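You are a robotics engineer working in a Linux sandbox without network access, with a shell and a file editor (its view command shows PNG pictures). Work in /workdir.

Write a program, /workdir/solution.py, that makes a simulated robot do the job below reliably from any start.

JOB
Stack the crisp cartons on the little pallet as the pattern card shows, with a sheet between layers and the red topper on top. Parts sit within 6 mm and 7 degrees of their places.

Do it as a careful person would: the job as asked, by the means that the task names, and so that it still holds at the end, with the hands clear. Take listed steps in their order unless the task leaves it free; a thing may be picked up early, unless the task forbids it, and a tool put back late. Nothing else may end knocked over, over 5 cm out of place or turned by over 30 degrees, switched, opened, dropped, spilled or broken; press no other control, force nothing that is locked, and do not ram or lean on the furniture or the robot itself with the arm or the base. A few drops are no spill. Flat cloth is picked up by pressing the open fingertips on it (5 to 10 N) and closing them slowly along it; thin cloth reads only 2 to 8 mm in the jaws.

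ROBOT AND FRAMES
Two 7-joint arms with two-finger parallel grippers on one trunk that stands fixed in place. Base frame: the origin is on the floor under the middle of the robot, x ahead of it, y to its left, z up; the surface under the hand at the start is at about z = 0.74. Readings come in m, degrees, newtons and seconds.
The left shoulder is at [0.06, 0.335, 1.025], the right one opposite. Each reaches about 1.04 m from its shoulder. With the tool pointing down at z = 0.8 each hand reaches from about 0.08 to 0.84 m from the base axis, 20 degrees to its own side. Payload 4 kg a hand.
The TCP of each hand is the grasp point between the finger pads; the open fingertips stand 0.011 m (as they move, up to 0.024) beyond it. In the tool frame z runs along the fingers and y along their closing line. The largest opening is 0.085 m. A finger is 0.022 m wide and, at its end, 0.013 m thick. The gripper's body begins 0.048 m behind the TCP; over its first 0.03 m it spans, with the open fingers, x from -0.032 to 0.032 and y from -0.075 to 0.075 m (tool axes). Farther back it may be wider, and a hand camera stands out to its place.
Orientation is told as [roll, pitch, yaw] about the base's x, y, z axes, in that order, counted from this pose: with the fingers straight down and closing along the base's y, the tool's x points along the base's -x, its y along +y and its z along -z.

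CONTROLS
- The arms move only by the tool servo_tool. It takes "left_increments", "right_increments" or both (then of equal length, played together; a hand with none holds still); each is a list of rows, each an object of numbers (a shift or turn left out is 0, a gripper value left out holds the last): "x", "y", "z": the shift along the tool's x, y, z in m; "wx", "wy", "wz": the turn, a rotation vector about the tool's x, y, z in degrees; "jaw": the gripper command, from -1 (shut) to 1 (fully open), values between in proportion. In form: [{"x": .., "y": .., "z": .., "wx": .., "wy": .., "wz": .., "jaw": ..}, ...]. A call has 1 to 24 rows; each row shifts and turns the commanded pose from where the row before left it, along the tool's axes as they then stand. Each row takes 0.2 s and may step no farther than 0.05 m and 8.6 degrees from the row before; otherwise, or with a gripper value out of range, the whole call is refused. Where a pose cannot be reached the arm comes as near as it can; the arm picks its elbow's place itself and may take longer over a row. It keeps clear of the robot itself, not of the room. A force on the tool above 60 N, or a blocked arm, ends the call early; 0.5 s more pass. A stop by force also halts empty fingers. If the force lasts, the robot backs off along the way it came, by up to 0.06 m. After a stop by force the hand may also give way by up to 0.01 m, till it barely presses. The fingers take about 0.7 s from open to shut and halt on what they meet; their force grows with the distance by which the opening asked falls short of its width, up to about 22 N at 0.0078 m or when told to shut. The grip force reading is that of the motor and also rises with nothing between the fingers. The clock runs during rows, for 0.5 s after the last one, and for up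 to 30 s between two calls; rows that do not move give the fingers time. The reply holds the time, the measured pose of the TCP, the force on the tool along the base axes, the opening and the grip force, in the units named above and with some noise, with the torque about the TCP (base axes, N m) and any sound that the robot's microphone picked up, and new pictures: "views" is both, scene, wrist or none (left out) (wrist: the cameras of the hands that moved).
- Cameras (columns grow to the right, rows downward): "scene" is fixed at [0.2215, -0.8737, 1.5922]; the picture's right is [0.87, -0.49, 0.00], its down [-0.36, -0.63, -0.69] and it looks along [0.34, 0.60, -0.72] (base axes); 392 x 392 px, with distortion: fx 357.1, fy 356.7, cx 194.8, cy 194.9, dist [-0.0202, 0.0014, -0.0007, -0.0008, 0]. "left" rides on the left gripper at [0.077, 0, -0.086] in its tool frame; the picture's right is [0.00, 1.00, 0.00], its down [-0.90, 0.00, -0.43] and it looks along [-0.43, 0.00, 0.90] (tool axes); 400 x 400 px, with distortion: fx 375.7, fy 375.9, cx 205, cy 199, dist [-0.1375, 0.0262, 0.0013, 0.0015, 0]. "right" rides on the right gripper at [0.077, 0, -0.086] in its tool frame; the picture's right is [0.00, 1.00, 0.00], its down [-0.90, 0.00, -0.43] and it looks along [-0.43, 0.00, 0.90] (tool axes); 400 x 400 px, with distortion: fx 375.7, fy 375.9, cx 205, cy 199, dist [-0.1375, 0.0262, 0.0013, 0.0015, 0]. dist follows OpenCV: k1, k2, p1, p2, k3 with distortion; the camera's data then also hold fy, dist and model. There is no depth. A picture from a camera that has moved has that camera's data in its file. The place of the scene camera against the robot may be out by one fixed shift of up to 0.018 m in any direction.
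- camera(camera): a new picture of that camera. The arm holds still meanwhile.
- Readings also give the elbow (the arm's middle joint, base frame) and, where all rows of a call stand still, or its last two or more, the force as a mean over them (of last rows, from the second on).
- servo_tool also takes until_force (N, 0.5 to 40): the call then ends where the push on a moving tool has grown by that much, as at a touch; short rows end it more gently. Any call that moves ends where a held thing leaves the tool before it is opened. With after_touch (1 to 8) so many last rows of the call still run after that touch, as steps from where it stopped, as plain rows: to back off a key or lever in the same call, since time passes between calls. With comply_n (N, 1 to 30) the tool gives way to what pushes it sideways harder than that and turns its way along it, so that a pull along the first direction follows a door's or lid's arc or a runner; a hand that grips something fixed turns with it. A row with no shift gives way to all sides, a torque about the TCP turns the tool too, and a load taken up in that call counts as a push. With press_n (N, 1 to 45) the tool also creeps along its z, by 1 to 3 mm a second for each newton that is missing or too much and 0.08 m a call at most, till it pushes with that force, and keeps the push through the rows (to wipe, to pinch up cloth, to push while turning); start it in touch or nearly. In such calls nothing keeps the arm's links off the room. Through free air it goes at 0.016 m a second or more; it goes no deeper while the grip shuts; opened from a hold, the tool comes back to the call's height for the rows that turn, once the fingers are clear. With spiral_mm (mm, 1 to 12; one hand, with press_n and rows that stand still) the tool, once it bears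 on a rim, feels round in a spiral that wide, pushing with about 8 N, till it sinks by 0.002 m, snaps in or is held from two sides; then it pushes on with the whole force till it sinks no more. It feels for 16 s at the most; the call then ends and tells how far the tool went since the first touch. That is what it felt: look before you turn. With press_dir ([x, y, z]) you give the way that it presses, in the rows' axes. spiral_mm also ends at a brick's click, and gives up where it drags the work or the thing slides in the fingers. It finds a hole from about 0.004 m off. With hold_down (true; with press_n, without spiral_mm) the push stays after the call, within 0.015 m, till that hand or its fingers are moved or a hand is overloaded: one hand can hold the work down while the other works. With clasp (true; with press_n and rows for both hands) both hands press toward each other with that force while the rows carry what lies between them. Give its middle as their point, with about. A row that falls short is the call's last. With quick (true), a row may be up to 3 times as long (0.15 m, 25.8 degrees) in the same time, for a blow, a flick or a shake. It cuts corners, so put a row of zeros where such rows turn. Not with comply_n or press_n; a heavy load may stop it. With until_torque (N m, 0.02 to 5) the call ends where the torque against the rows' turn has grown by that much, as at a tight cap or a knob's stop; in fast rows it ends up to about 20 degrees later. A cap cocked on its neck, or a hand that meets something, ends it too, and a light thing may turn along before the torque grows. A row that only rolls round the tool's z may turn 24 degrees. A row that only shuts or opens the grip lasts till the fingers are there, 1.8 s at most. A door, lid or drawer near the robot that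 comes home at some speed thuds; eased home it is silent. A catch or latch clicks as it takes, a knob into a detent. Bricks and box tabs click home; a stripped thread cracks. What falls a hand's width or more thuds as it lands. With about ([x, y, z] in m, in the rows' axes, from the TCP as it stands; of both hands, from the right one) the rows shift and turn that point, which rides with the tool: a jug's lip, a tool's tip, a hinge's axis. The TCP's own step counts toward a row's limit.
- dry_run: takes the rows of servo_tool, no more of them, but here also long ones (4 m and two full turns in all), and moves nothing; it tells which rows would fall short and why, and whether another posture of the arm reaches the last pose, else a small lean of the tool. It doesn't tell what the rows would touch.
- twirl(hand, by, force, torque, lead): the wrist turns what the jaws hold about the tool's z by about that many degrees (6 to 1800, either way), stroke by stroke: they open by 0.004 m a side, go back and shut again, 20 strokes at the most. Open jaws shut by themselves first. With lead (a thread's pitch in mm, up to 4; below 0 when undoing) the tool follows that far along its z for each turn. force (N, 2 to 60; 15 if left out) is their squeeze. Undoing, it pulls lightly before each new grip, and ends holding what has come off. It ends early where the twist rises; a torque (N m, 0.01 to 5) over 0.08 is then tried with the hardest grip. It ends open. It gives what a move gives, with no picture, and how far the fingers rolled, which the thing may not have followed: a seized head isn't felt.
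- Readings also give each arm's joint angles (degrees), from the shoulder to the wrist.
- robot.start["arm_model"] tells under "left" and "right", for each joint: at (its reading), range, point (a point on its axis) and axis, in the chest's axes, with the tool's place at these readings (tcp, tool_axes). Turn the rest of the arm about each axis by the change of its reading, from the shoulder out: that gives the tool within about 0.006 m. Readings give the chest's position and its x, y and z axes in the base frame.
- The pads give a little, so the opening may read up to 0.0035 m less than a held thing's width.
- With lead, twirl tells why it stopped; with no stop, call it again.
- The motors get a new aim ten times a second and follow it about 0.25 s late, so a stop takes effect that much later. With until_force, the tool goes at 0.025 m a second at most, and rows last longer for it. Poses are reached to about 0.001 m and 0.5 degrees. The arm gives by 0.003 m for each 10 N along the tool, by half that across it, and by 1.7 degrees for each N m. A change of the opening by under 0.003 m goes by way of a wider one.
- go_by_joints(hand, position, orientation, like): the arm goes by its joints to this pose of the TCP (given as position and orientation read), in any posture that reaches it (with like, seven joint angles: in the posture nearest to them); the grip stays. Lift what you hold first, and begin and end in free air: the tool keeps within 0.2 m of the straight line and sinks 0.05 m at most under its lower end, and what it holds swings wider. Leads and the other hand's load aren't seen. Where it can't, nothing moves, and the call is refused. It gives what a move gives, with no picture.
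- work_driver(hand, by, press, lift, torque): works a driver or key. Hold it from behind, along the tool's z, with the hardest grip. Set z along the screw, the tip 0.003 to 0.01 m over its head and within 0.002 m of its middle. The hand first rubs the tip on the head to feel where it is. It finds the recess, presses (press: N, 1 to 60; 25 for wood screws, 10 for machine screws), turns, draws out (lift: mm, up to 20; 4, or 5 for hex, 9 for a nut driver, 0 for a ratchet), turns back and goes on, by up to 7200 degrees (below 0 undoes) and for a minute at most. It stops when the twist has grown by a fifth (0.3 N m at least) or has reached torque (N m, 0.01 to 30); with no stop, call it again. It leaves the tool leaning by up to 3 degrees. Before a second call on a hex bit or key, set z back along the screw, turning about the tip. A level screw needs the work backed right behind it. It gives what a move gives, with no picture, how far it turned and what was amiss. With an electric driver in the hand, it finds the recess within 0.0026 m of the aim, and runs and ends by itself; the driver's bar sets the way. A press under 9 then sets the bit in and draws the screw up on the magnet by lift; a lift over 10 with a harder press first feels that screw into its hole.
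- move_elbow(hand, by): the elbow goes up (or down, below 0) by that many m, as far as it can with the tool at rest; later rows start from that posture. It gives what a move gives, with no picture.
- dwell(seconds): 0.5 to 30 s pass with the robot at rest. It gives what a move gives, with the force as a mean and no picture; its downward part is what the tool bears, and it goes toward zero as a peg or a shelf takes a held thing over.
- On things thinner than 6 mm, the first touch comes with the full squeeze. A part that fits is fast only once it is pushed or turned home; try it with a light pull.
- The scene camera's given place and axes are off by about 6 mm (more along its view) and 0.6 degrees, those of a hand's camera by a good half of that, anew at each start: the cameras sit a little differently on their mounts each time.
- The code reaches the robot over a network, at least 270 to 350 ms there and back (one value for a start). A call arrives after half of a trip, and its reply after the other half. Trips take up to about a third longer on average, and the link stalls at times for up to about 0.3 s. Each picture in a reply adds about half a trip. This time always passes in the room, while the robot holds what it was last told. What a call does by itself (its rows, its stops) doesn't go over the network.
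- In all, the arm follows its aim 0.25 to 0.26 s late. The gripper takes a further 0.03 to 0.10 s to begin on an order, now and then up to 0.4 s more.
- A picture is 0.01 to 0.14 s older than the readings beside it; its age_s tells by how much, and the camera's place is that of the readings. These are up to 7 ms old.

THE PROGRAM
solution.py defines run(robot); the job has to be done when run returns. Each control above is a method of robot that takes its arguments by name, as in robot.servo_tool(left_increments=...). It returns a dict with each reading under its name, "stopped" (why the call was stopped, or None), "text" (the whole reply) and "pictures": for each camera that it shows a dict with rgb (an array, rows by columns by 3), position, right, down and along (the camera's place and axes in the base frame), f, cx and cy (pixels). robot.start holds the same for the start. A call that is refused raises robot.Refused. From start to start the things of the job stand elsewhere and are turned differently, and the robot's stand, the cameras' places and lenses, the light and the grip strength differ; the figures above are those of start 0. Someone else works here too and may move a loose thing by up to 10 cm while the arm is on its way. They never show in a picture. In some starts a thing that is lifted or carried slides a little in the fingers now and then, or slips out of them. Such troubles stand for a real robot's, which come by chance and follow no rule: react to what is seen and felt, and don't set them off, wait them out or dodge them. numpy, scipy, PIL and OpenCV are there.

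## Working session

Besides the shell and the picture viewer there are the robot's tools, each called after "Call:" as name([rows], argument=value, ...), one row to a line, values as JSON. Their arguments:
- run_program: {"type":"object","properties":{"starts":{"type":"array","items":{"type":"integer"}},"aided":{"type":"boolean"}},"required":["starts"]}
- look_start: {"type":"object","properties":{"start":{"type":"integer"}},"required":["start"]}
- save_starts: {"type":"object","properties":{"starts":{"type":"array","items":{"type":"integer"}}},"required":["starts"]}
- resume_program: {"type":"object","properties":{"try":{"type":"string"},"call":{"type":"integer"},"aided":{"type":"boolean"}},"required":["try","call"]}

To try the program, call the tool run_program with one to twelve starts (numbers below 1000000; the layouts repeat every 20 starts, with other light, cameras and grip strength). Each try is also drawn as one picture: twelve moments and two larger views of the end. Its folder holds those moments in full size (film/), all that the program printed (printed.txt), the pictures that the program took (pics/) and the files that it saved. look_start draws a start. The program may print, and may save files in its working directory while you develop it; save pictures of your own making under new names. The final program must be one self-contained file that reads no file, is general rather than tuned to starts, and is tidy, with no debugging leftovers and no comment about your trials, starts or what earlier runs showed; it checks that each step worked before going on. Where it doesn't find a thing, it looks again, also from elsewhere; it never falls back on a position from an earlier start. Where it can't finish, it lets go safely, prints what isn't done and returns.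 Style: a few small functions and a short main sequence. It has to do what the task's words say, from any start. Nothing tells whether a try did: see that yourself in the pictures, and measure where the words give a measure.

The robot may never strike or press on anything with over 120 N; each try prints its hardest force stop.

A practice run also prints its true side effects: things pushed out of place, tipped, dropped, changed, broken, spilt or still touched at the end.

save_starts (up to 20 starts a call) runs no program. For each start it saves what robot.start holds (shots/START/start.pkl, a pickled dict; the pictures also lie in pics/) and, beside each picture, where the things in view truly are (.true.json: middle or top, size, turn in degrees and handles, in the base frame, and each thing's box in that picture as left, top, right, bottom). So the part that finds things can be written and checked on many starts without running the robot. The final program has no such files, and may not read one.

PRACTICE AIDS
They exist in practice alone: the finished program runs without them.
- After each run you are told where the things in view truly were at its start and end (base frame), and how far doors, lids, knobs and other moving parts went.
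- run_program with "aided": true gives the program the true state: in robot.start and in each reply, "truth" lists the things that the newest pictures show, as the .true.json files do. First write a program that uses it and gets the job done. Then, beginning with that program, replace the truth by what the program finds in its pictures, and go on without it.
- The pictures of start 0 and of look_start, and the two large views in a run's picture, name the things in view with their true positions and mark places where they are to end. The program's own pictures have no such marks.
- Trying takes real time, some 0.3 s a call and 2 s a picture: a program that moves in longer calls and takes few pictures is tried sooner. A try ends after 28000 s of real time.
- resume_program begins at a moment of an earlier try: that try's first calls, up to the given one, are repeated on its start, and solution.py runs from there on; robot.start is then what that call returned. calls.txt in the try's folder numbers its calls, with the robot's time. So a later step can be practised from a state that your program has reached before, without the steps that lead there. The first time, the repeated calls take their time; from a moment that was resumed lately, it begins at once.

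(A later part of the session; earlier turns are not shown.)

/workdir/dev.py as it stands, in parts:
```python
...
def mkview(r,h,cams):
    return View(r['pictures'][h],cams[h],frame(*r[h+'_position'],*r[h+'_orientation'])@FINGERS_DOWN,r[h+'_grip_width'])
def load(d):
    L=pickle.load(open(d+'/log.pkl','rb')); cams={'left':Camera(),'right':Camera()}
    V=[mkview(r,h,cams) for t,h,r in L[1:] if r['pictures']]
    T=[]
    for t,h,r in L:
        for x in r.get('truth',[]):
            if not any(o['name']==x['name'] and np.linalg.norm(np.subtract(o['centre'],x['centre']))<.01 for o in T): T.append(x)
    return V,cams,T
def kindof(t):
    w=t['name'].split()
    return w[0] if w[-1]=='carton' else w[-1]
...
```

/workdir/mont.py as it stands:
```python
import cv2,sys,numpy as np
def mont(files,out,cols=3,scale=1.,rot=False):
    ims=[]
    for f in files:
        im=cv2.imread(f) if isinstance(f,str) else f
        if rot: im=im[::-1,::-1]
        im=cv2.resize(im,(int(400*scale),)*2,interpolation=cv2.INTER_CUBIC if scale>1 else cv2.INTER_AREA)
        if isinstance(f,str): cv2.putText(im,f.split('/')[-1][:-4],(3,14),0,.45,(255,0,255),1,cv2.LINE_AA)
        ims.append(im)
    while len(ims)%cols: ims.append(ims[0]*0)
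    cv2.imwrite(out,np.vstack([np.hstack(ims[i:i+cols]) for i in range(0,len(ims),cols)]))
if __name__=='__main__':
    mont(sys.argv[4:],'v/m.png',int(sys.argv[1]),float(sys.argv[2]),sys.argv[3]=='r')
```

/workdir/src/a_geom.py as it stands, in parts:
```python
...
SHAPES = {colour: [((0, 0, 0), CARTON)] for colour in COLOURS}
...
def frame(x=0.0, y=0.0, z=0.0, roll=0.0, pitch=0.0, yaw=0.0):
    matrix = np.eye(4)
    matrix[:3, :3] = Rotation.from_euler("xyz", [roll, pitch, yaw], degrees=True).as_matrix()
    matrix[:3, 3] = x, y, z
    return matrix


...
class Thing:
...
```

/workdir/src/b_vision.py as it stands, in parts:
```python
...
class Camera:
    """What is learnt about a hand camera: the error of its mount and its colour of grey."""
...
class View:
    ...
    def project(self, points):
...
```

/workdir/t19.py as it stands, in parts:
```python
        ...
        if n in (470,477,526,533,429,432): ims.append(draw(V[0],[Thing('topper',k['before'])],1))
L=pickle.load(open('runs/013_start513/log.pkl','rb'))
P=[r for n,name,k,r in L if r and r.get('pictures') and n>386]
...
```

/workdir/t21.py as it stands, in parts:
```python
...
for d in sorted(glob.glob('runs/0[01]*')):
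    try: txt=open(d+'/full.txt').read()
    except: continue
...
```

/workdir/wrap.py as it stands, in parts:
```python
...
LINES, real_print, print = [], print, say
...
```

Call:
run_program(starts=[600,601,602,603,604,609,610,611,613,614,617,619], aided=true)

```text
start 600: the program ran to its end; ended at 836 s after 359 calls; force stops 0; side effects: none; picture: runs/014_start600/film.png
truly, at the start (base frame, m): orange crisp carton middle [0.377, 0.033, 0.773], turned -95.0 degrees; orange crisp carton middle [0.486, -0.341, 0.773], turned -89.0 degrees; orange crisp carton middle [0.542, 0.16, 0.773], turned -88.0 degrees; orange crisp carton middle [0.683, 0.047, 0.773], turned -87.0 degrees; tier sheet middle [0.615, -0.18, 0.825], turned -90.0 degrees; green crisp carton middle [0.395, 0.206, 0.773], turned -101.0 degrees; green crisp carton middle [0.561, 0.021, 0.773], turned -85.0 degrees; green crisp carton middle [0.373, -0.51, 0.773], turned -92.0 degrees; green crisp carton middle [0.638, 0.196, 0.773], turned -89.0 degrees; tier sheet middle [0.675, -0.14, 0.825], turned -90.0 degrees; blue crisp carton middle [0.466, 0.03, 0.773], turned -110.0 degrees; blue crisp carton middle [0.391, -0.324, 0.773], turned 116.0 degrees; blue crisp carton middle [0.473, 0.17, 0.773], turned -90.0 degrees; blue crisp carton middle [0.474, -0.504, 0.773], turned -91.0 degrees; display topper middle [0.633, -0.383, 0.775], turned -15.0 degrees; display pallet middle [0.47, -0.16, 0.756], turned -90.0 degrees
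truly, at the end (base frame, m): orange crisp carton middle [0.524, -0.133, 0.805], turned -90.0 degrees; orange crisp carton middle [0.414, -0.188, 0.805], turned 90.0 degrees; orange crisp carton middle [0.441, -0.105, 0.805], turned 180.0 degrees; tier sheet middle [0.469, -0.161, 0.839], turned 180.0 degrees; green crisp carton middle [0.497, -0.105, 0.874], turned 180.0 degrees; green crisp carton middle [0.523, -0.187, 0.874], turned -90.0 degrees; green crisp carton middle [0.443, -0.214, 0.874], turned 0.0 degrees; green crisp carton middle [0.414, -0.132, 0.874], turned -90.0 degrees; tier sheet middle [0.577, -0.138, 0.821], turned -90.0 degrees; blue crisp carton middle [0.466, 0.03, 0.773], turned -110.0 degrees; blue crisp carton middle [0.391, -0.324, 0.773], turned 116.0 degrees; blue crisp carton middle [0.472, 0.17, 0.773], turned -91.0 degrees; blue crisp carton middle [0.474, -0.504, 0.773], turned -91.0 degrees; display topper middle [0.633, -0.383, 0.775], turned -15.0 degrees
[305 683s]   !! test drop in row 6
[306 686s]   !! right None thud [0.5974, -0.1981, 1.091] 0.0247
[306 686s] Looking again: the sheet part left the fingers
[358 823s] Not done: development cap: {'sheet': 1}
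[359 836s] end, real 1101

start 601: the program ran to its end; ended at 783 s after 336 calls; force stops 0; side effects: none; picture: runs/014_start601/film.png
truly, at the start (base frame, m): orange crisp carton middle [0.287, 0.019, 0.773], turned -98.0 degrees; orange crisp carton middle [0.362, -0.361, 0.773], turned -89.0 degrees; orange crisp carton middle [0.443, 0.213, 0.773], turned -86.0 degrees; orange crisp carton middle [0.534, 0.036, 0.773], turned -87.0 degrees; tier sheet middle [0.515, -0.18, 0.825], turned -90.0 degrees; green crisp carton middle [0.275, 0.214, 0.773], turned -103.0 degrees; green crisp carton middle [0.45, 0.085, 0.773], turned -88.0 degrees; green crisp carton middle [0.291, -0.533, 0.773], turned -77.0 degrees; green crisp carton middle [0.526, 0.203, 0.773], turned -99.0 degrees; tier sheet middle [0.575, -0.14, 0.825], turned -90.0 degrees; blue crisp carton middle [0.364, 0.045, 0.773], turned -89.0 degrees; blue crisp carton middle [0.284, -0.358, 0.773], turned -101.0 degrees; blue crisp carton middle [0.366, 0.182, 0.773], turned -84.0 degrees; blue crisp carton middle [0.384, -0.534, 0.773], turned -95.0 degrees; display topper middle [0.548, -0.433, 0.775], turned -98.0 degrees; pattern card middle [0.742, 0.21, 0.873], turned -74.0 degrees
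truly, at the end (base frame, m): orange crisp carton middle [0.398, -0.215, 0.805], turned 180.0 degrees; orange crisp carton middle [0.315, -0.187, 0.805], turned 90.0 degrees; orange crisp carton middle [0.424, -0.132, 0.805], turned -90.0 degrees; orange crisp carton middle [0.341, -0.103, 0.805], turned 0.0 degrees; tier sheet middle [0.37, -0.162, 0.839], turned 180.0 degrees; green crisp carton middle [0.398, -0.105, 0.874], turned -180.0 degrees; green crisp carton middle [0.424, -0.187, 0.874], turned -90.0 degrees; green crisp carton middle [0.343, -0.215, 0.874], turned 0.0 degrees; green crisp carton middle [0.314, -0.132, 0.874], turned -90.0 degrees; tier sheet middle [0.607, -0.168, 0.773], turned -99.0 degrees; blue crisp carton middle [0.364, 0.045, 0.773], turned -89.0 degrees; blue crisp carton middle [0.284, -0.358, 0.773], turned -101.0 degrees; blue crisp carton middle [0.366, 0.182, 0.773], turned -84.0 degrees; blue crisp carton middle [0.384, -0.534, 0.773], turned -95.0 degrees; display topper middle [0.548, -0.433, 0.775], turned -98.0 degrees; blue taster pack middle [0.37, 0.88, 0.756], turned 1.0 degrees
[282 635s]   !! test drop in row 4
[283 638s]   !! right None thud [0.4993, -0.1976, 1.0911] 0.0249
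[283 638s] Looking again: the sheet part left the fingers
[335 772s] Not done: development cap: {'sheet': 1}
[336 783s] end, real 1037

start 602: the program ran to its end; ended at 438 s after 140 calls; force stops 0; side effects: none; picture: runs/014_start602/film.png
truly, at the start (base frame, m): orange crisp carton middle [0.387, 0.147, 0.773], turned -86.0 degrees; orange crisp carton middle [0.464, -0.266, 0.773], turned -99.0 degrees; orange crisp carton middle [0.558, 0.264, 0.773], turned -91.0 degrees; orange crisp carton middle [0.688, 0.111, 0.773], turned -99.0 degrees; tier sheet middle [0.615, -0.08, 0.825], turned -90.0 degrees; green crisp carton middle [0.382, 0.296, 0.773], turned -96.0 degrees; green crisp carton middle [0.597, 0.116, 0.773], turned -109.0 degrees; green crisp carton middle [0.37, -0.414, 0.773], turned -88.0 degrees; green crisp carton middle [0.664, 0.269, 0.773], turned -62.0 degrees; tier sheet middle [0.675, -0.04, 0.825], turned -90.0 degrees; blue crisp carton middle [0.473, 0.124, 0.773], turned -81.0 degrees; blue crisp carton middle [0.371, -0.253, 0.773], turned -88.0 degrees; blue crisp carton middle [0.464, 0.335, 0.773], turned -103.0 degrees; blue crisp carton middle [0.475, -0.418, 0.773], turned -80.0 degrees; display topper middle [0.642, -0.31, 0.775], turned -62.0 degrees; display pallet middle [0.47, -0.06, 0.756], turned -90.0 degrees
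truly, at the end (base frame, m): orange crisp carton middle [0.389, 0.089, 0.767], turned -88.0 degrees; orange crisp carton middle [0.464, -0.266, 0.773], turned -99.0 degrees; orange crisp carton middle [0.561, 0.217, 0.773], turned -91.0 degrees; orange crisp carton middle [0.688, 0.111, 0.773], turned -99.0 degrees; tier sheet middle [0.615, -0.08, 0.825], turned -90.0 degrees; green crisp carton middle [0.382, 0.296, 0.773], turned -96.0 degrees; green crisp carton middle [0.597, 0.116, 0.773], turned -109.0 degrees; green crisp carton middle [0.37, -0.414, 0.773], turned -88.0 degrees; green crisp carton middle [0.664, 0.269, 0.773], turned -62.0 degrees; tier sheet middle [0.675, -0.04, 0.825], turned -90.0 degrees; blue crisp carton middle [0.473, 0.124, 0.773], turned -81.0 degrees; blue crisp carton middle [0.371, -0.253, 0.773], turned -88.0 degrees; blue crisp carton middle [0.464, 0.335, 0.773], turned -103.0 degrees; blue crisp carton middle [0.475, -0.418, 0.773], turned -80.0 degrees; display topper middle [0.642, -0.31, 0.775], turned -62.0 degrees
[49 168s]   !! test drop in row 5
[50 170s] Looking again: the orange part left the fingers
[85 266s]   !! test drop in row 7
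[86 269s] Looking again: the orange part left the fingers
[139 416s] Not done: development cap: {'orange': 1}
[140 438s] end, real 637

start 603: the program ran to its end; ended at 858 s after 358 calls; force stops 0; side effects: none; picture: runs/014_start603/film.png
truly, at the start (base frame, m): orange crisp carton middle [0.326, -0.032, 0.773], turned -56.0 degrees; orange crisp carton middle [0.416, -0.4, 0.773], turned -82.0 degrees; orange crisp carton middle [0.496, 0.183, 0.773], turned -92.0 degrees; orange crisp carton middle [0.62, -0.018, 0.773], turned -83.0 degrees; tier sheet middle [0.565, -0.23, 0.825], turned -90.0 degrees; green crisp carton middle [0.343, 0.103, 0.773], turned -104.0 degrees; green crisp carton middle [0.511, 0.024, 0.773], turned -77.0 degrees; green crisp carton middle [0.347, -0.543, 0.773], turned -95.0 degrees; green crisp carton middle [0.611, 0.161, 0.773], turned -110.0 degrees; tier sheet middle [0.625, -0.19, 0.825], turned -90.0 degrees; blue crisp carton middle [0.427, -0.013, 0.773], turned -83.0 degrees; blue crisp carton middle [0.325, -0.386, 0.773], turned -86.0 degrees; blue crisp carton middle [0.425, 0.124, 0.773], turned -93.0 degrees; blue crisp carton middle [0.426, -0.579, 0.773], turned -84.0 degrees; display topper middle [0.563, -0.489, 0.775], turned -91.0 degrees; display pallet middle [0.42, -0.21, 0.756], turned -90.0 degrees
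truly, at the end (base frame, m): orange crisp carton middle [0.391, -0.156, 0.805], turned 0.0 degrees; orange crisp carton middle [0.365, -0.238, 0.805], turned 90.0 degrees; orange crisp carton middle [0.474, -0.182, 0.805], turned -89.0 degrees; tier sheet middle [0.421, -0.212, 0.839], turned -180.0 degrees; green crisp carton middle [0.392, -0.265, 0.874], turned -180.0 degrees; green crisp carton middle [0.474, -0.237, 0.874], turned -90.0 degrees; green crisp carton middle [0.447, -0.155, 0.874], turned -180.0 degrees; green crisp carton middle [0.366, -0.182, 0.874], turned -90.0 degrees; tier sheet middle [0.558, -0.22, 0.801], turned -90.0 degrees; blue crisp carton middle [0.427, -0.013, 0.773], turned -83.0 degrees; blue crisp carton middle [0.325, -0.386, 0.773], turned -86.0 degrees; blue crisp carton middle [0.425, 0.124, 0.773], turned -93.0 degrees; blue crisp carton middle [0.426, -0.579, 0.773], turned -84.0 degrees; display topper middle [0.563, -0.489, 0.775], turned -91.0 degrees; blue taster pack middle [0.42, 0.83, 0.756], turned 1.0 degrees
[304 693s]   !! test drop in row 4
[305 696s]   !! right None thud [0.5483, -0.2498, 1.0899] 0.025
[305 696s] Looking again: the sheet part left the fingers
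[357 842s] Not done: development cap: {'sheet': 1}
[358 858s] end, real 1111

start 604: the program ran to its end; ended at 804 s after 315 calls; force stops 0; side effects: none; picture: runs/014_start604/film.png
truly, at the start (base frame, m): orange crisp carton middle [0.299, 0.028, 0.773], turned -89.0 degrees; orange crisp carton middle [0.378, -0.357, 0.773], turned -78.0 degrees; orange crisp carton middle [0.454, 0.161, 0.773], turned -73.0 degrees; orange crisp carton middle [0.564, 0.024, 0.773], turned -82.0 degrees; tier sheet middle [0.515, -0.18, 0.825], turned -90.0 degrees; green crisp carton middle [0.279, 0.202, 0.773], turned -88.0 degrees; green crisp carton middle [0.48, 0.017, 0.773], turned -92.0 degrees; green crisp carton middle [0.286, -0.504, 0.773], turned -102.0 degrees; green crisp carton middle [0.567, 0.205, 0.773], turned -74.0 degrees; tier sheet middle [0.575, -0.14, 0.825], turned -90.0 degrees; blue crisp carton middle [0.385, 0.014, 0.773], turned -85.0 degrees; blue crisp carton middle [0.282, -0.352, 0.773], turned -72.0 degrees; blue crisp carton middle [0.366, 0.206, 0.773], turned -81.0 degrees; display topper middle [0.529, -0.465, 0.775], turned -95.0 degrees; display pallet middle [0.37, -0.16, 0.756], turned -90.0 degrees; pattern card middle [0.788, 0.165, 0.873], turned -95.0 degrees
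truly, at the end (base frame, m): orange crisp carton middle [0.315, -0.187, 0.805], turned -90.0 degrees; orange crisp carton middle [0.343, -0.105, 0.805], turned 0.0 degrees; orange crisp carton middle [0.425, -0.133, 0.805], turned -90.0 degrees; tier sheet middle [0.371, -0.158, 0.839], turned 179.0 degrees; green crisp carton middle [0.279, 0.202, 0.773], turned -88.0 degrees; green crisp carton middle [0.425, -0.186, 0.874], turned -91.0 degrees; green crisp carton middle [0.349, -0.295, 0.767], turned 7.0 degrees; green crisp carton middle [0.567, 0.205, 0.773], turned -74.0 degrees; tier sheet middle [0.575, -0.14, 0.825], turned -90.0 degrees; blue crisp carton middle [0.385, 0.014, 0.773], turned -85.0 degrees; blue crisp carton middle [0.28, -0.353, 0.773], turned -70.0 degrees; blue crisp carton middle [0.366, 0.206, 0.773], turned -81.0 degrees; blue crisp carton middle [0.378, -0.485, 0.773], turned -88.0 degrees; display topper middle [0.529, -0.465, 0.775], turned -95.0 degrees; leaflet middle [0.76, -0.455, 0.873], turned -89.0 degrees
[74 223s]   !! test drop in row 6
[75 226s]   !! right None thud [0.5104, -0.003, 0.9852] 0.0713
[75 226s] Looking again: the orange part left the fingers
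[150 403s]   !! test drop in row 1
[260 635s]   !! test drop in row 14
[261 640s]   !! right None thud [0.3399, -0.2162, 1.0184] 0.0712
[261 640s] Looking again: the green part left the fingers
[314 785s] Not done: development cap: {'green': 1}
[315 804s] end, real 1033

start 609: the program ran to its end; ended at 542 s after 203 calls; force stops 0; side effects: none; picture: runs/014_start609/film.png
truly, at the start (base frame, m): orange crisp carton middle [0.342, 0.074, 0.773], turned -97.0 degrees; orange crisp carton middle [0.415, -0.287, 0.773], turned -90.0 degrees; orange crisp carton middle [0.494, 0.258, 0.773], turned -94.0 degrees; orange crisp carton middle [0.631, 0.091, 0.773], turned -80.0 degrees; tier sheet middle [0.565, -0.13, 0.825], turned -90.0 degrees; green crisp carton middle [0.348, 0.256, 0.773], turned -87.0 degrees; green crisp carton middle [0.5, 0.099, 0.773], turned -93.0 degrees; green crisp carton middle [0.323, -0.487, 0.773], turned -102.0 degrees; green crisp carton middle [0.604, 0.266, 0.773], turned -14.0 degrees; tier sheet middle [0.625, -0.09, 0.825], turned -90.0 degrees; blue crisp carton middle [0.423, 0.08, 0.773], turned -89.0 degrees; blue crisp carton middle [0.318, -0.29, 0.773], turned -96.0 degrees; blue crisp carton middle [0.423, 0.22, 0.773], turned -90.0 degrees; blue crisp carton middle [0.425, -0.473, 0.773], turned -85.0 degrees; display topper middle [0.583, -0.371, 0.775], turned 19.0 degrees; display pallet middle [0.42, -0.11, 0.756], turned -90.0 degrees
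truly, at the end (base frame, m): orange crisp carton middle [0.475, -0.08, 0.805], turned -90.0 degrees; orange crisp carton middle [0.392, -0.055, 0.805], turned 0.0 degrees; orange crisp carton middle [0.447, -0.166, 0.805], turned 0.0 degrees; orange crisp carton middle [0.366, -0.137, 0.805], turned 90.0 degrees; tier sheet middle [0.554, -0.143, 0.797], turned -90.0 degrees; green crisp carton middle [0.348, 0.256, 0.773], turned -87.0 degrees; green crisp carton middle [0.5, 0.099, 0.773], turned -93.0 degrees; green crisp carton middle [0.323, -0.487, 0.773], turned -102.0 degrees; green crisp carton middle [0.604, 0.266, 0.773], turned -14.0 degrees; tier sheet middle [0.625, -0.09, 0.825], turned -90.0 degrees; blue crisp carton middle [0.423, 0.08, 0.773], turned -89.0 degrees; blue crisp carton middle [0.318, -0.29, 0.773], turned -96.0 degrees; blue crisp carton middle [0.423, 0.22, 0.773], turned -90.0 degrees; blue crisp carton middle [0.425, -0.473, 0.773], turned -85.0 degrees; display topper middle [0.583, -0.371, 0.775], turned 19.0 degrees
[149 382s]   !! test drop in row 4
[150 384s] Looking again: the sheet part left the fingers
[202 524s] Not done: development cap: {'sheet': 1}
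[203 542s] end, real 757

start 610: the program ran to its end; ended at 570 s after 211 calls; force stops 0; side effects: none; picture: runs/014_start610/film.png
truly, at the start (base frame, m): orange crisp carton middle [0.313, 0.043, 0.773], turned -93.0 degrees; orange crisp carton middle [0.415, -0.355, 0.773], turned -99.0 degrees; orange crisp carton middle [0.501, 0.174, 0.773], turned -91.0 degrees; orange crisp carton middle [0.618, 0.037, 0.773], turned -115.0 degrees; tier sheet middle [0.565, -0.18, 0.825], turned -90.0 degrees; green crisp carton middle [0.334, 0.2, 0.773], turned -74.0 degrees; green crisp carton middle [0.507, 0.026, 0.773], turned -82.0 degrees; green crisp carton middle [0.312, -0.51, 0.773], turned -90.0 degrees; green crisp carton middle [0.606, 0.183, 0.773], turned 79.0 degrees; tier sheet middle [0.625, -0.14, 0.825], turned -90.0 degrees; blue crisp carton middle [0.413, 0.027, 0.773], turned -88.0 degrees; blue crisp carton middle [0.321, -0.39, 0.773], turned -91.0 degrees; blue crisp carton middle [0.419, 0.163, 0.773], turned -94.0 degrees; blue crisp carton middle [0.428, -0.508, 0.773], turned -89.0 degrees; display topper middle [0.579, -0.433, 0.775], turned -89.0 degrees; display pallet middle [0.42, -0.16, 0.756], turned -90.0 degrees
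truly, at the end (base frame, m): orange crisp carton middle [0.448, -0.215, 0.805], turned -180.0 degrees; orange crisp carton middle [0.394, -0.106, 0.805], turned 0.0 degrees; orange crisp carton middle [0.475, -0.134, 0.805], turned -90.0 degrees; orange crisp carton middle [0.366, -0.189, 0.805], turned -90.0 degrees; tier sheet middle [0.513, -0.2, 0.816], turned -90.0 degrees; green crisp carton middle [0.334, 0.2, 0.773], turned -74.0 degrees; green crisp carton middle [0.507, 0.026, 0.773], turned -82.0 degrees; green crisp carton middle [0.312, -0.51, 0.773], turned -90.0 degrees; green crisp carton middle [0.606, 0.183, 0.773], turned 79.0 degrees; tier sheet middle [0.625, -0.14, 0.825], turned -90.0 degrees; blue crisp carton middle [0.413, 0.027, 0.773], turned -88.0 degrees; blue crisp carton middle [0.321, -0.39, 0.773], turned -91.0 degrees; blue crisp carton middle [0.419, 0.163, 0.773], turned -94.0 degrees; blue crisp carton middle [0.428, -0.508, 0.773], turned -89.0 degrees; display topper middle [0.579, -0.433, 0.775], turned -89.0 degrees
[157 404s]   !! test drop in row 0
[158 405s]   !! right None thud [0.5317, -0.2065, 1.0773] 0.0247
[158 405s] Looking again: the sheet part left the fingers
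[210 548s] Not done: development cap: {'sheet': 1}
[211 570s] end, real 789

start 611: the program ran to its end; ended at 976 s after 403 calls; force stops 0; side effects: none; picture: runs/014_start611/film.png
truly, at the start (base frame, m): orange crisp carton middle [0.386, 0.014, 0.773], turned -108.0 degrees; orange crisp carton middle [0.472, -0.353, 0.773], turned -106.0 degrees; orange crisp carton middle [0.558, 0.177, 0.773], turned -84.0 degrees; orange crisp carton middle [0.644, 0.023, 0.773], turned -101.0 degrees; tier sheet middle [0.615, -0.18, 0.825], turned -90.0 degrees; green crisp carton middle [0.384, 0.16, 0.773], turned -86.0 degrees; green crisp carton middle [0.563, 0.037, 0.773], turned -96.0 degrees; green crisp carton middle [0.4, -0.543, 0.773], turned -94.0 degrees; green crisp carton middle [0.674, 0.157, 0.773], turned -88.0 degrees; tier sheet middle [0.675, -0.14, 0.825], turned -90.0 degrees; blue crisp carton middle [0.476, 0.018, 0.773], turned -98.0 degrees; blue crisp carton middle [0.379, -0.334, 0.773], turned -93.0 degrees; blue crisp carton middle [0.477, 0.189, 0.773], turned -79.0 degrees; blue crisp carton middle [0.477, -0.536, 0.773], turned -91.0 degrees; display topper middle [0.627, -0.396, 0.775], turned -85.0 degrees; display pallet middle [0.47, -0.16, 0.756], turned -90.0 degrees
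truly, at the end (base frame, m): orange crisp carton middle [0.443, -0.104, 0.805], turned 0.0 degrees; orange crisp carton middle [0.5, -0.213, 0.805], turned 0.0 degrees; orange crisp carton middle [0.416, -0.186, 0.805], turned -90.0 degrees; orange crisp carton middle [0.524, -0.132, 0.805], turned 90.0 degrees; tier sheet middle [0.47, -0.16, 0.839], turned -180.0 degrees; green crisp carton middle [0.384, 0.16, 0.773], turned -86.0 degrees; green crisp carton middle [0.538, -0.014, 0.795], turned -95.0 degrees; green crisp carton middle [0.4, -0.543, 0.773], turned -94.0 degrees; green crisp carton middle [0.674, 0.157, 0.773], turned -88.0 degrees; tier sheet middle [0.675, -0.14, 0.825], turned -90.0 degrees; blue crisp carton middle [0.475, 0.019, 0.773], turned -97.0 degrees; blue crisp carton middle [0.379, -0.334, 0.773], turned -93.0 degrees; blue crisp carton middle [0.477, 0.189, 0.773], turned -79.0 degrees; blue crisp carton middle [0.477, -0.536, 0.773], turned -91.0 degrees; display topper middle [0.627, -0.396, 0.775], turned -85.0 degrees; blue taster pack middle [0.47, 0.88, 0.756], turned 1.0 degrees
[80 222s] Looking again: the orange part wasn't gripped as meant
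[110 301s] Looking again: the orange part isn't where it was
[201 496s]   !! test drop in row 12
[202 500s] Looking again: the orange part left the fingers
[282 675s]   !! test drop in row 7
[349 818s]   !! test drop in row 6
[350 821s] Looking again: the green part left the fingers
[402 958s] Not done: development cap: {'green': 1}
[403 976s] end, real 1162

start 613: the program ran to its end; ended at 486 s after 160 calls; force stops 0; side effects: none; picture: runs/014_start613/film.png
truly, at the start (base frame, m): orange crisp carton middle [0.381, 0.098, 0.773], turned -97.0 degrees; orange crisp carton middle [0.471, -0.282, 0.773], turned -89.0 degrees; orange crisp carton middle [0.563, 0.217, 0.773], turned -94.0 degrees; orange crisp carton middle [0.629, 0.077, 0.773], turned -93.0 degrees; tier sheet middle [0.615, -0.13, 0.825], turned -90.0 degrees; green crisp carton middle [0.373, 0.256, 0.773], turned -84.0 degrees; green crisp carton middle [0.552, 0.07, 0.773], turned -89.0 degrees; green crisp carton middle [0.387, -0.392, 0.773], turned -93.0 degrees; green crisp carton middle [0.655, 0.209, 0.773], turned -93.0 degrees; tier sheet middle [0.675, -0.09, 0.825], turned -90.0 degrees; blue crisp carton middle [0.472, 0.098, 0.773], turned -82.0 degrees; blue crisp carton middle [0.374, -0.295, 0.773], turned -176.0 degrees; blue crisp carton middle [0.471, 0.253, 0.773], turned -88.0 degrees; blue crisp carton middle [0.483, -0.434, 0.773], turned -90.0 degrees; display topper middle [0.618, -0.343, 0.775], turned -88.0 degrees; display pallet middle [0.47, -0.11, 0.756], turned -90.0 degrees
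truly, at the end (base frame, m): orange crisp carton middle [0.524, -0.083, 0.805], turned -90.0 degrees; orange crisp carton middle [0.471, -0.282, 0.773], turned -89.0 degrees; orange crisp carton middle [0.54, 0.105, 0.839], turned -60.0 degrees; orange crisp carton middle [0.629, 0.077, 0.773], turned -93.0 degrees; tier sheet middle [0.615, -0.13, 0.825], turned -90.0 degrees; green crisp carton middle [0.373, 0.256, 0.773], turned -84.0 degrees; green crisp carton middle [0.553, 0.07, 0.773], turned -89.0 degrees; green crisp carton middle [0.387, -0.392, 0.773], turned -93.0 degrees; green crisp carton middle [0.66, 0.209, 0.773], turned -91.0 degrees; tier sheet middle [0.675, -0.09, 0.825], turned -90.0 degrees; blue crisp carton middle [0.471, 0.098, 0.773], turned -82.0 degrees; blue crisp carton middle [0.374, -0.295, 0.773], turned -176.0 degrees; blue crisp carton middle [0.471, 0.253, 0.773], turned -88.0 degrees; blue crisp carton middle [0.483, -0.434, 0.773], turned -90.0 degrees; display topper middle [0.618, -0.343, 0.775], turned -88.0 degrees
[48 164s]   !! test drop in row 4
[49 167s]   !! left None thud [0.5705, 0.1466, 0.9156] 0.0709
[49 167s] Looking again: the orange part left the fingers
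[105 307s]   !! test drop in row 8
[106 310s] Looking again: the orange part left the fingers
[159 462s] Not done: development cap: {'orange': 1}
[160 486s] end, real 690

start 614: the program ran to its end; ended at 553 s after 213 calls; force stops 0; side effects: none; picture: runs/014_start614/film.png
truly, at the start (base frame, m): orange crisp carton middle [0.32, -0.01, 0.773], turned -97.0 degrees; orange crisp carton middle [0.419, -0.412, 0.773], turned 83.0 degrees; orange crisp carton middle [0.506, 0.123, 0.773], turned -82.0 degrees; orange crisp carton middle [0.617, -0.006, 0.773], turned -71.0 degrees; tier sheet middle [0.565, -0.23, 0.825], turned -90.0 degrees; green crisp carton middle [0.344, 0.139, 0.773], turned -89.0 degrees; green crisp carton middle [0.532, -0.048, 0.773], turned -94.0 degrees; green crisp carton middle [0.634, 0.14, 0.773], turned -100.0 degrees; tier sheet middle [0.625, -0.19, 0.825], turned -90.0 degrees; blue crisp carton middle [0.432, -0.019, 0.773], turned -89.0 degrees; blue crisp carton middle [0.323, -0.383, 0.773], turned -84.0 degrees; blue crisp carton middle [0.431, 0.166, 0.773], turned -91.0 degrees; blue crisp carton middle [0.423, -0.54, 0.773], turned -90.0 degrees; display topper middle [0.565, -0.482, 0.775], turned -90.0 degrees; display pallet middle [0.42, -0.21, 0.756], turned -90.0 degrees; pattern card middle [0.808, 0.102, 0.873], turned -85.0 degrees
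truly, at the end (base frame, m): orange crisp carton middle [0.366, -0.237, 0.805], turned 90.0 degrees; orange crisp carton middle [0.393, -0.155, 0.805], turned -180.0 degrees; orange crisp carton middle [0.448, -0.264, 0.805], turned -180.0 degrees; orange crisp carton middle [0.475, -0.182, 0.805], turned -90.0 degrees; tier sheet middle [0.513, -0.24, 0.816], turned -90.0 degrees; green crisp carton middle [0.344, 0.139, 0.773], turned -89.0 degrees; green crisp carton middle [0.532, -0.048, 0.773], turned -94.0 degrees; green crisp carton middle [0.328, -0.589, 0.773], turned -45.0 degrees; green crisp carton middle [0.634, 0.14, 0.773], turned -100.0 degrees; tier sheet middle [0.625, -0.19, 0.825], turned -90.0 degrees; blue crisp carton middle [0.432, -0.019, 0.773], turned -89.0 degrees; blue crisp carton middle [0.323, -0.383, 0.773], turned -84.0 degrees; blue crisp carton middle [0.431, 0.166, 0.773], turned -91.0 degrees; blue crisp carton middle [0.423, -0.54, 0.773], turned -90.0 degrees; display topper middle [0.565, -0.482, 0.775], turned -90.0 degrees
[159 391s]   !! test drop in row 1
[160 393s]   !! right None thud [0.5244, -0.2577, 1.064] 0.0248
[160 393s] Looking again: the sheet part left the fingers
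[212 536s] Not done: development cap: {'sheet': 1}
[213 553s] end, real 778

start 617: the program ran to its end; ended at 651 s after 211 calls; force stops 0; side effects: dp salt is still touched; picture: runs/014_start617/film.png
truly, at the start (base frame, m): orange crisp carton middle [0.268, 0.032, 0.773], turned -96.0 degrees; orange crisp carton middle [0.382, -0.341, 0.773], turned -101.0 degrees; orange crisp carton middle [0.452, 0.191, 0.773], turned -97.0 degrees; orange crisp carton middle [0.551, 0.017, 0.773], turned 134.0 degrees; tier sheet middle [0.515, -0.18, 0.825], turned -90.0 degrees; green crisp carton middle [0.292, 0.161, 0.773], turned -77.0 degrees; green crisp carton middle [0.45, 0.02, 0.773], turned -86.0 degrees; green crisp carton middle [0.291, -0.5, 0.773], turned -96.0 degrees; green crisp carton middle [0.55, 0.144, 0.773], turned -86.0 degrees; tier sheet middle [0.575, -0.14, 0.825], turned -90.0 degrees; blue crisp carton middle [0.345, 0.03, 0.773], turned -93.0 degrees; blue crisp carton middle [0.301, -0.36, 0.773], turned -89.0 degrees; blue crisp carton middle [0.378, 0.172, 0.773], turned -90.0 degrees; blue crisp carton middle [0.377, -0.5, 0.773], turned -83.0 degrees; display topper middle [0.537, -0.397, 0.775], turned -93.0 degrees; pattern card middle [0.729, 0.163, 0.873], turned -93.0 degrees
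truly, at the end (base frame, m): orange crisp carton middle [0.194, -0.1, 0.75], turned -90.0 degrees; orange crisp carton middle [0.385, -0.206, 0.805], turned -43.0 degrees; orange crisp carton middle [0.452, 0.191, 0.773], turned -97.0 degrees; orange crisp carton middle [0.427, -0.133, 0.805], turned 91.0 degrees; tier sheet middle [0.515, -0.18, 0.825], turned -90.0 degrees; green crisp carton middle [0.292, 0.161, 0.773], turned -77.0 degrees; green crisp carton middle [0.45, 0.02, 0.773], turned -86.0 degrees; green crisp carton middle [0.291, -0.5, 0.773], turned -96.0 degrees; green crisp carton middle [0.55, 0.144, 0.773], turned -86.0 degrees; tier sheet middle [0.575, -0.14, 0.825], turned -90.0 degrees; blue crisp carton middle [0.345, 0.03, 0.773], turned -93.0 degrees; blue crisp carton middle [0.301, -0.36, 0.773], turned -89.0 degrees; blue crisp carton middle [0.378, 0.172, 0.773], turned -90.0 degrees; blue crisp carton middle [0.377, -0.5, 0.773], turned -83.0 degrees; display topper middle [0.537, -0.397, 0.775], turned -93.0 degrees; leaflet middle [0.777, -0.497, 0.873], turned -98.0 degrees
[41 160s] Looking again: the orange part isn't where it was
[77 260s]   !! test drop in row 13
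[78 264s]   !! left None thud [0.4239, -0.1354, 0.9901] 0.0704
[78 264s] Looking again: the orange part left the fingers
[117 374s]   !! test drop in row 11
[118 378s]   !! right None thud [0.3676, -0.1563, 0.9497] 0.0703
[118 378s] Looking again: the orange part left the fingers
[155 475s]   !! test drop in row 10
[156 479s] Looking again: the orange part left the fingers
[210 630s] Not done: development cap: {'orange': 1}
[211 651s] end, real 882

start 619: the program ran to its end; ended at 526 s after 205 calls; force stops 0; side effects: none; picture: runs/014_start619/film.png
truly, at the start (base frame, m): orange crisp carton middle [0.334, -0.068, 0.773], turned -59.0 degrees; orange crisp carton middle [0.416, -0.458, 0.773], turned -88.0 degrees; orange crisp carton middle [0.506, 0.067, 0.773], turned -111.0 degrees; orange crisp carton middle [0.612, -0.066, 0.773], turned -95.0 degrees; tier sheet middle [0.565, -0.28, 0.825], turned -90.0 degrees; green crisp carton middle [0.332, 0.076, 0.773], turned -92.0 degrees; green crisp carton middle [0.511, -0.068, 0.773], turned -102.0 degrees; green crisp carton middle [0.35, -0.609, 0.773], turned -96.0 degrees; green crisp carton middle [0.618, 0.071, 0.773], turned -91.0 degrees; tier sheet middle [0.625, -0.24, 0.825], turned -90.0 degrees; blue crisp carton middle [0.423, -0.07, 0.773], turned -89.0 degrees; blue crisp carton middle [0.317, -0.446, 0.773], turned -91.0 degrees; blue crisp carton middle [0.416, 0.12, 0.773], turned -91.0 degrees; blue crisp carton middle [0.432, -0.607, 0.773], turned -82.0 degrees; display topper middle [0.606, -0.544, 0.775], turned -92.0 degrees; display pallet middle [0.42, -0.26, 0.756], turned -90.0 degrees
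truly, at the end (base frame, m): orange crisp carton middle [0.448, -0.315, 0.805], turned 180.0 degrees; orange crisp carton middle [0.366, -0.287, 0.805], turned 91.0 degrees; orange crisp carton middle [0.475, -0.233, 0.805], turned -90.0 degrees; orange crisp carton middle [0.392, -0.206, 0.805], turned -180.0 degrees; tier sheet middle [0.513, -0.302, 0.816], turned -90.0 degrees; green crisp carton middle [0.332, 0.076, 0.773], turned -92.0 degrees; green crisp carton middle [0.511, -0.068, 0.773], turned -102.0 degrees; green crisp carton middle [0.35, -0.609, 0.773], turned -96.0 degrees; green crisp carton middle [0.618, 0.071, 0.773], turned -91.0 degrees; tier sheet middle [0.625, -0.24, 0.825], turned -90.0 degrees; blue crisp carton middle [0.423, -0.07, 0.773], turned -89.0 degrees; blue crisp carton middle [0.317, -0.446, 0.773], turned -91.0 degrees; blue crisp carton middle [0.416, 0.12, 0.773], turned -91.0 degrees; blue crisp carton middle [0.432, -0.607, 0.773], turned -82.0 degrees; display topper middle [0.606, -0.544, 0.775], turned -92.0 degrees
[151 362s]   !! test drop in row 0
[152 363s]   !! right None thud [0.5326, -0.3075, 1.0766] 0.0249
[152 363s] Looking again: the sheet part left the fingers
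[204 506s] Not done: development cap: {'sheet': 1}
[205 526s] end, real 748
```

```bash
cd /workdir && cat > t22.py <<'EOF'
from dev import *
def fallen_case(d):
    """views of the last survey, known things (from truth-free log), truth of the fallen one"""
    txt=open(d+'/full.txt').read().split('\n')
    line=[l for l in txt if 'left the fingers' in l][-1]
    n=int(line[1:].split()[0]); kind=line.split('the ')[1].split()[0]
    L=pickle.load(open(d+'/log.pkl','rb'))
    cams={}
    pics={}
    for m,name,k,r in L:
        if r and r.get('pictures'): last=list(r['pictures'])[0]
        if name=='locate':
            c=cams.setdefault(last,Camera()); c.mount=k['mount']; c.greys=[k['grey']]*8
    up=[l for l in txt if 'update' in l][1]
    import re
    nums=[[float(x) for x in a.split(',')] for a in re.findall(r'array\(\[(.*?)\]\)',up)]
    for h,i in (('right',0),('left',2)):
        if h not in cams:
            cams[h]=Camera(); cams[h].mount=frame(*np.array(nums[i])/1e3,*nums[i+1])
    V=[];T=[]
    for m,name,k,r in L:
        if r and r.get('pictures'):
            if m>n:
                h=list(r['pictures'])[0]; V.append(mkview(r,h,cams))
                for t in r['truth']:
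                    if t not in T: T.append(t)
    for m,name,k,r in L[::-1]:
        if r and r.get('pictures') and m<=n:
            for t in r['truth']:
                if t['centre'][2]<.9 and kindof(t)!=kind or t['tilt']==0 and t['centre'][2]>.8 and min(abs(t['centre'][2]-z) for z in (.805,.839,.874))<.0015:
                    if not any(o['name']==t['name'] and np.linalg.norm(np.subtract(o['centre'],t['centre']))<.05 for o in T) and kindof(t) in ('pallet',): T.append(t)
    U=[]
    for t in T:
        if kindof(t) in SHAPES and not any(o['name']==t['name'] and np.linalg.norm(np.subtract(o['centre'],t['centre']))<.01 for o in U): U.append(t)
    odd=[t for t in U if kindof(t)==kind and (t['tilt'] not in ((0,90) if kind=='sheet' else (0,)) or (kind!='sheet' and min(abs(t['centre'][2]-z) for z in (.773,.805,.874,.943))>.003))]
    others=[]
    for t in U:
        if t in odd: continue
        k=kindof(t); x,y,z=t['centre']; z+={'topper':-.0355,'pallet':.016}.get(k,0)
        others.append(Thing(k,frame(x,y,z,roll=t['tilt'] if k=='sheet' else 0,yaw=t['yaw'])))
    return kind,V,others,odd
CASES=['runs/013_start513']+sorted(glob.glob('runs/014*'))
if __name__=='__main__':
    ims=[]
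    for d in CASES:
        kind,V,others,odd=fallen_case(d)
        print(d,kind,len(V),len(others),[(t['centre'],t['yaw'],t['tilt'],t['foot_top_z']) for t in odd])
        if odd:
            v=min(V,key=lambda v:np.linalg.norm(v.project(np.array(odd[0]['centre']))-(200,170)))
            im=v.lens['rgb'][...,::-1].copy(); cv2.putText(im,d[-3:],(3,20),0,.7,(255,0,255),2); ims.append(im)
    mont(ims,'v/m.png',5,0.75)
EOF
python3 t22.py
```

```text
runs/013_start513 sheet 24 15 [([0.584, -0.136, 0.85], -91.0, 119, [0.78, 0.92])]
runs/014_start600 sheet 24 15 [([0.577, -0.138, 0.821], -90.0, 110, [0.746, 0.895])]
runs/014_start601 sheet 24 15 [([0.607, -0.168, 0.773], -99.0, 20, [0.74, 0.805])]
runs/014_start602 orange 24 15 [([0.389, 0.089, 0.767], -88.0, 90, [0.74, 0.793])]
runs/014_start603 sheet 24 15 [([0.558, -0.22, 0.801], -90.0, 137, [0.746, 0.856])]
runs/014_start604 green 24 15 [([0.349, -0.295, 0.767], 7.0, 92, [0.74, 0.793])]
runs/014_start609 sheet 24 15 [([0.554, -0.143, 0.797], -90.0, 141, [0.746, 0.847])]
runs/014_start610 sheet 24 15 [([0.513, -0.2, 0.816], -90.0, 117, [0.745, 0.887])]
runs/014_start611 green 24 15 [([0.538, -0.014, 0.795], -95.0, 40, [0.74, 0.851])]
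runs/014_start613 orange 24 15 [([0.54, 0.105, 0.839], -60.0, 0, [0.806, 0.872])]
runs/014_start614 sheet 24 15 [([0.513, -0.24, 0.816], -90.0, 117, [0.745, 0.887])]
runs/014_start617 orange 24 15 [([0.215, -0.078, 0.764], -50.0, 109, [0.715, 0.813]), ([0.194, -0.1, 0.75], -90.0, 128, [0.71, 0.79])]
runs/014_start619 sheet 24 15 [([0.513, -0.302, 0.816], -90.0, 118, [0.746, 0.886])]
```

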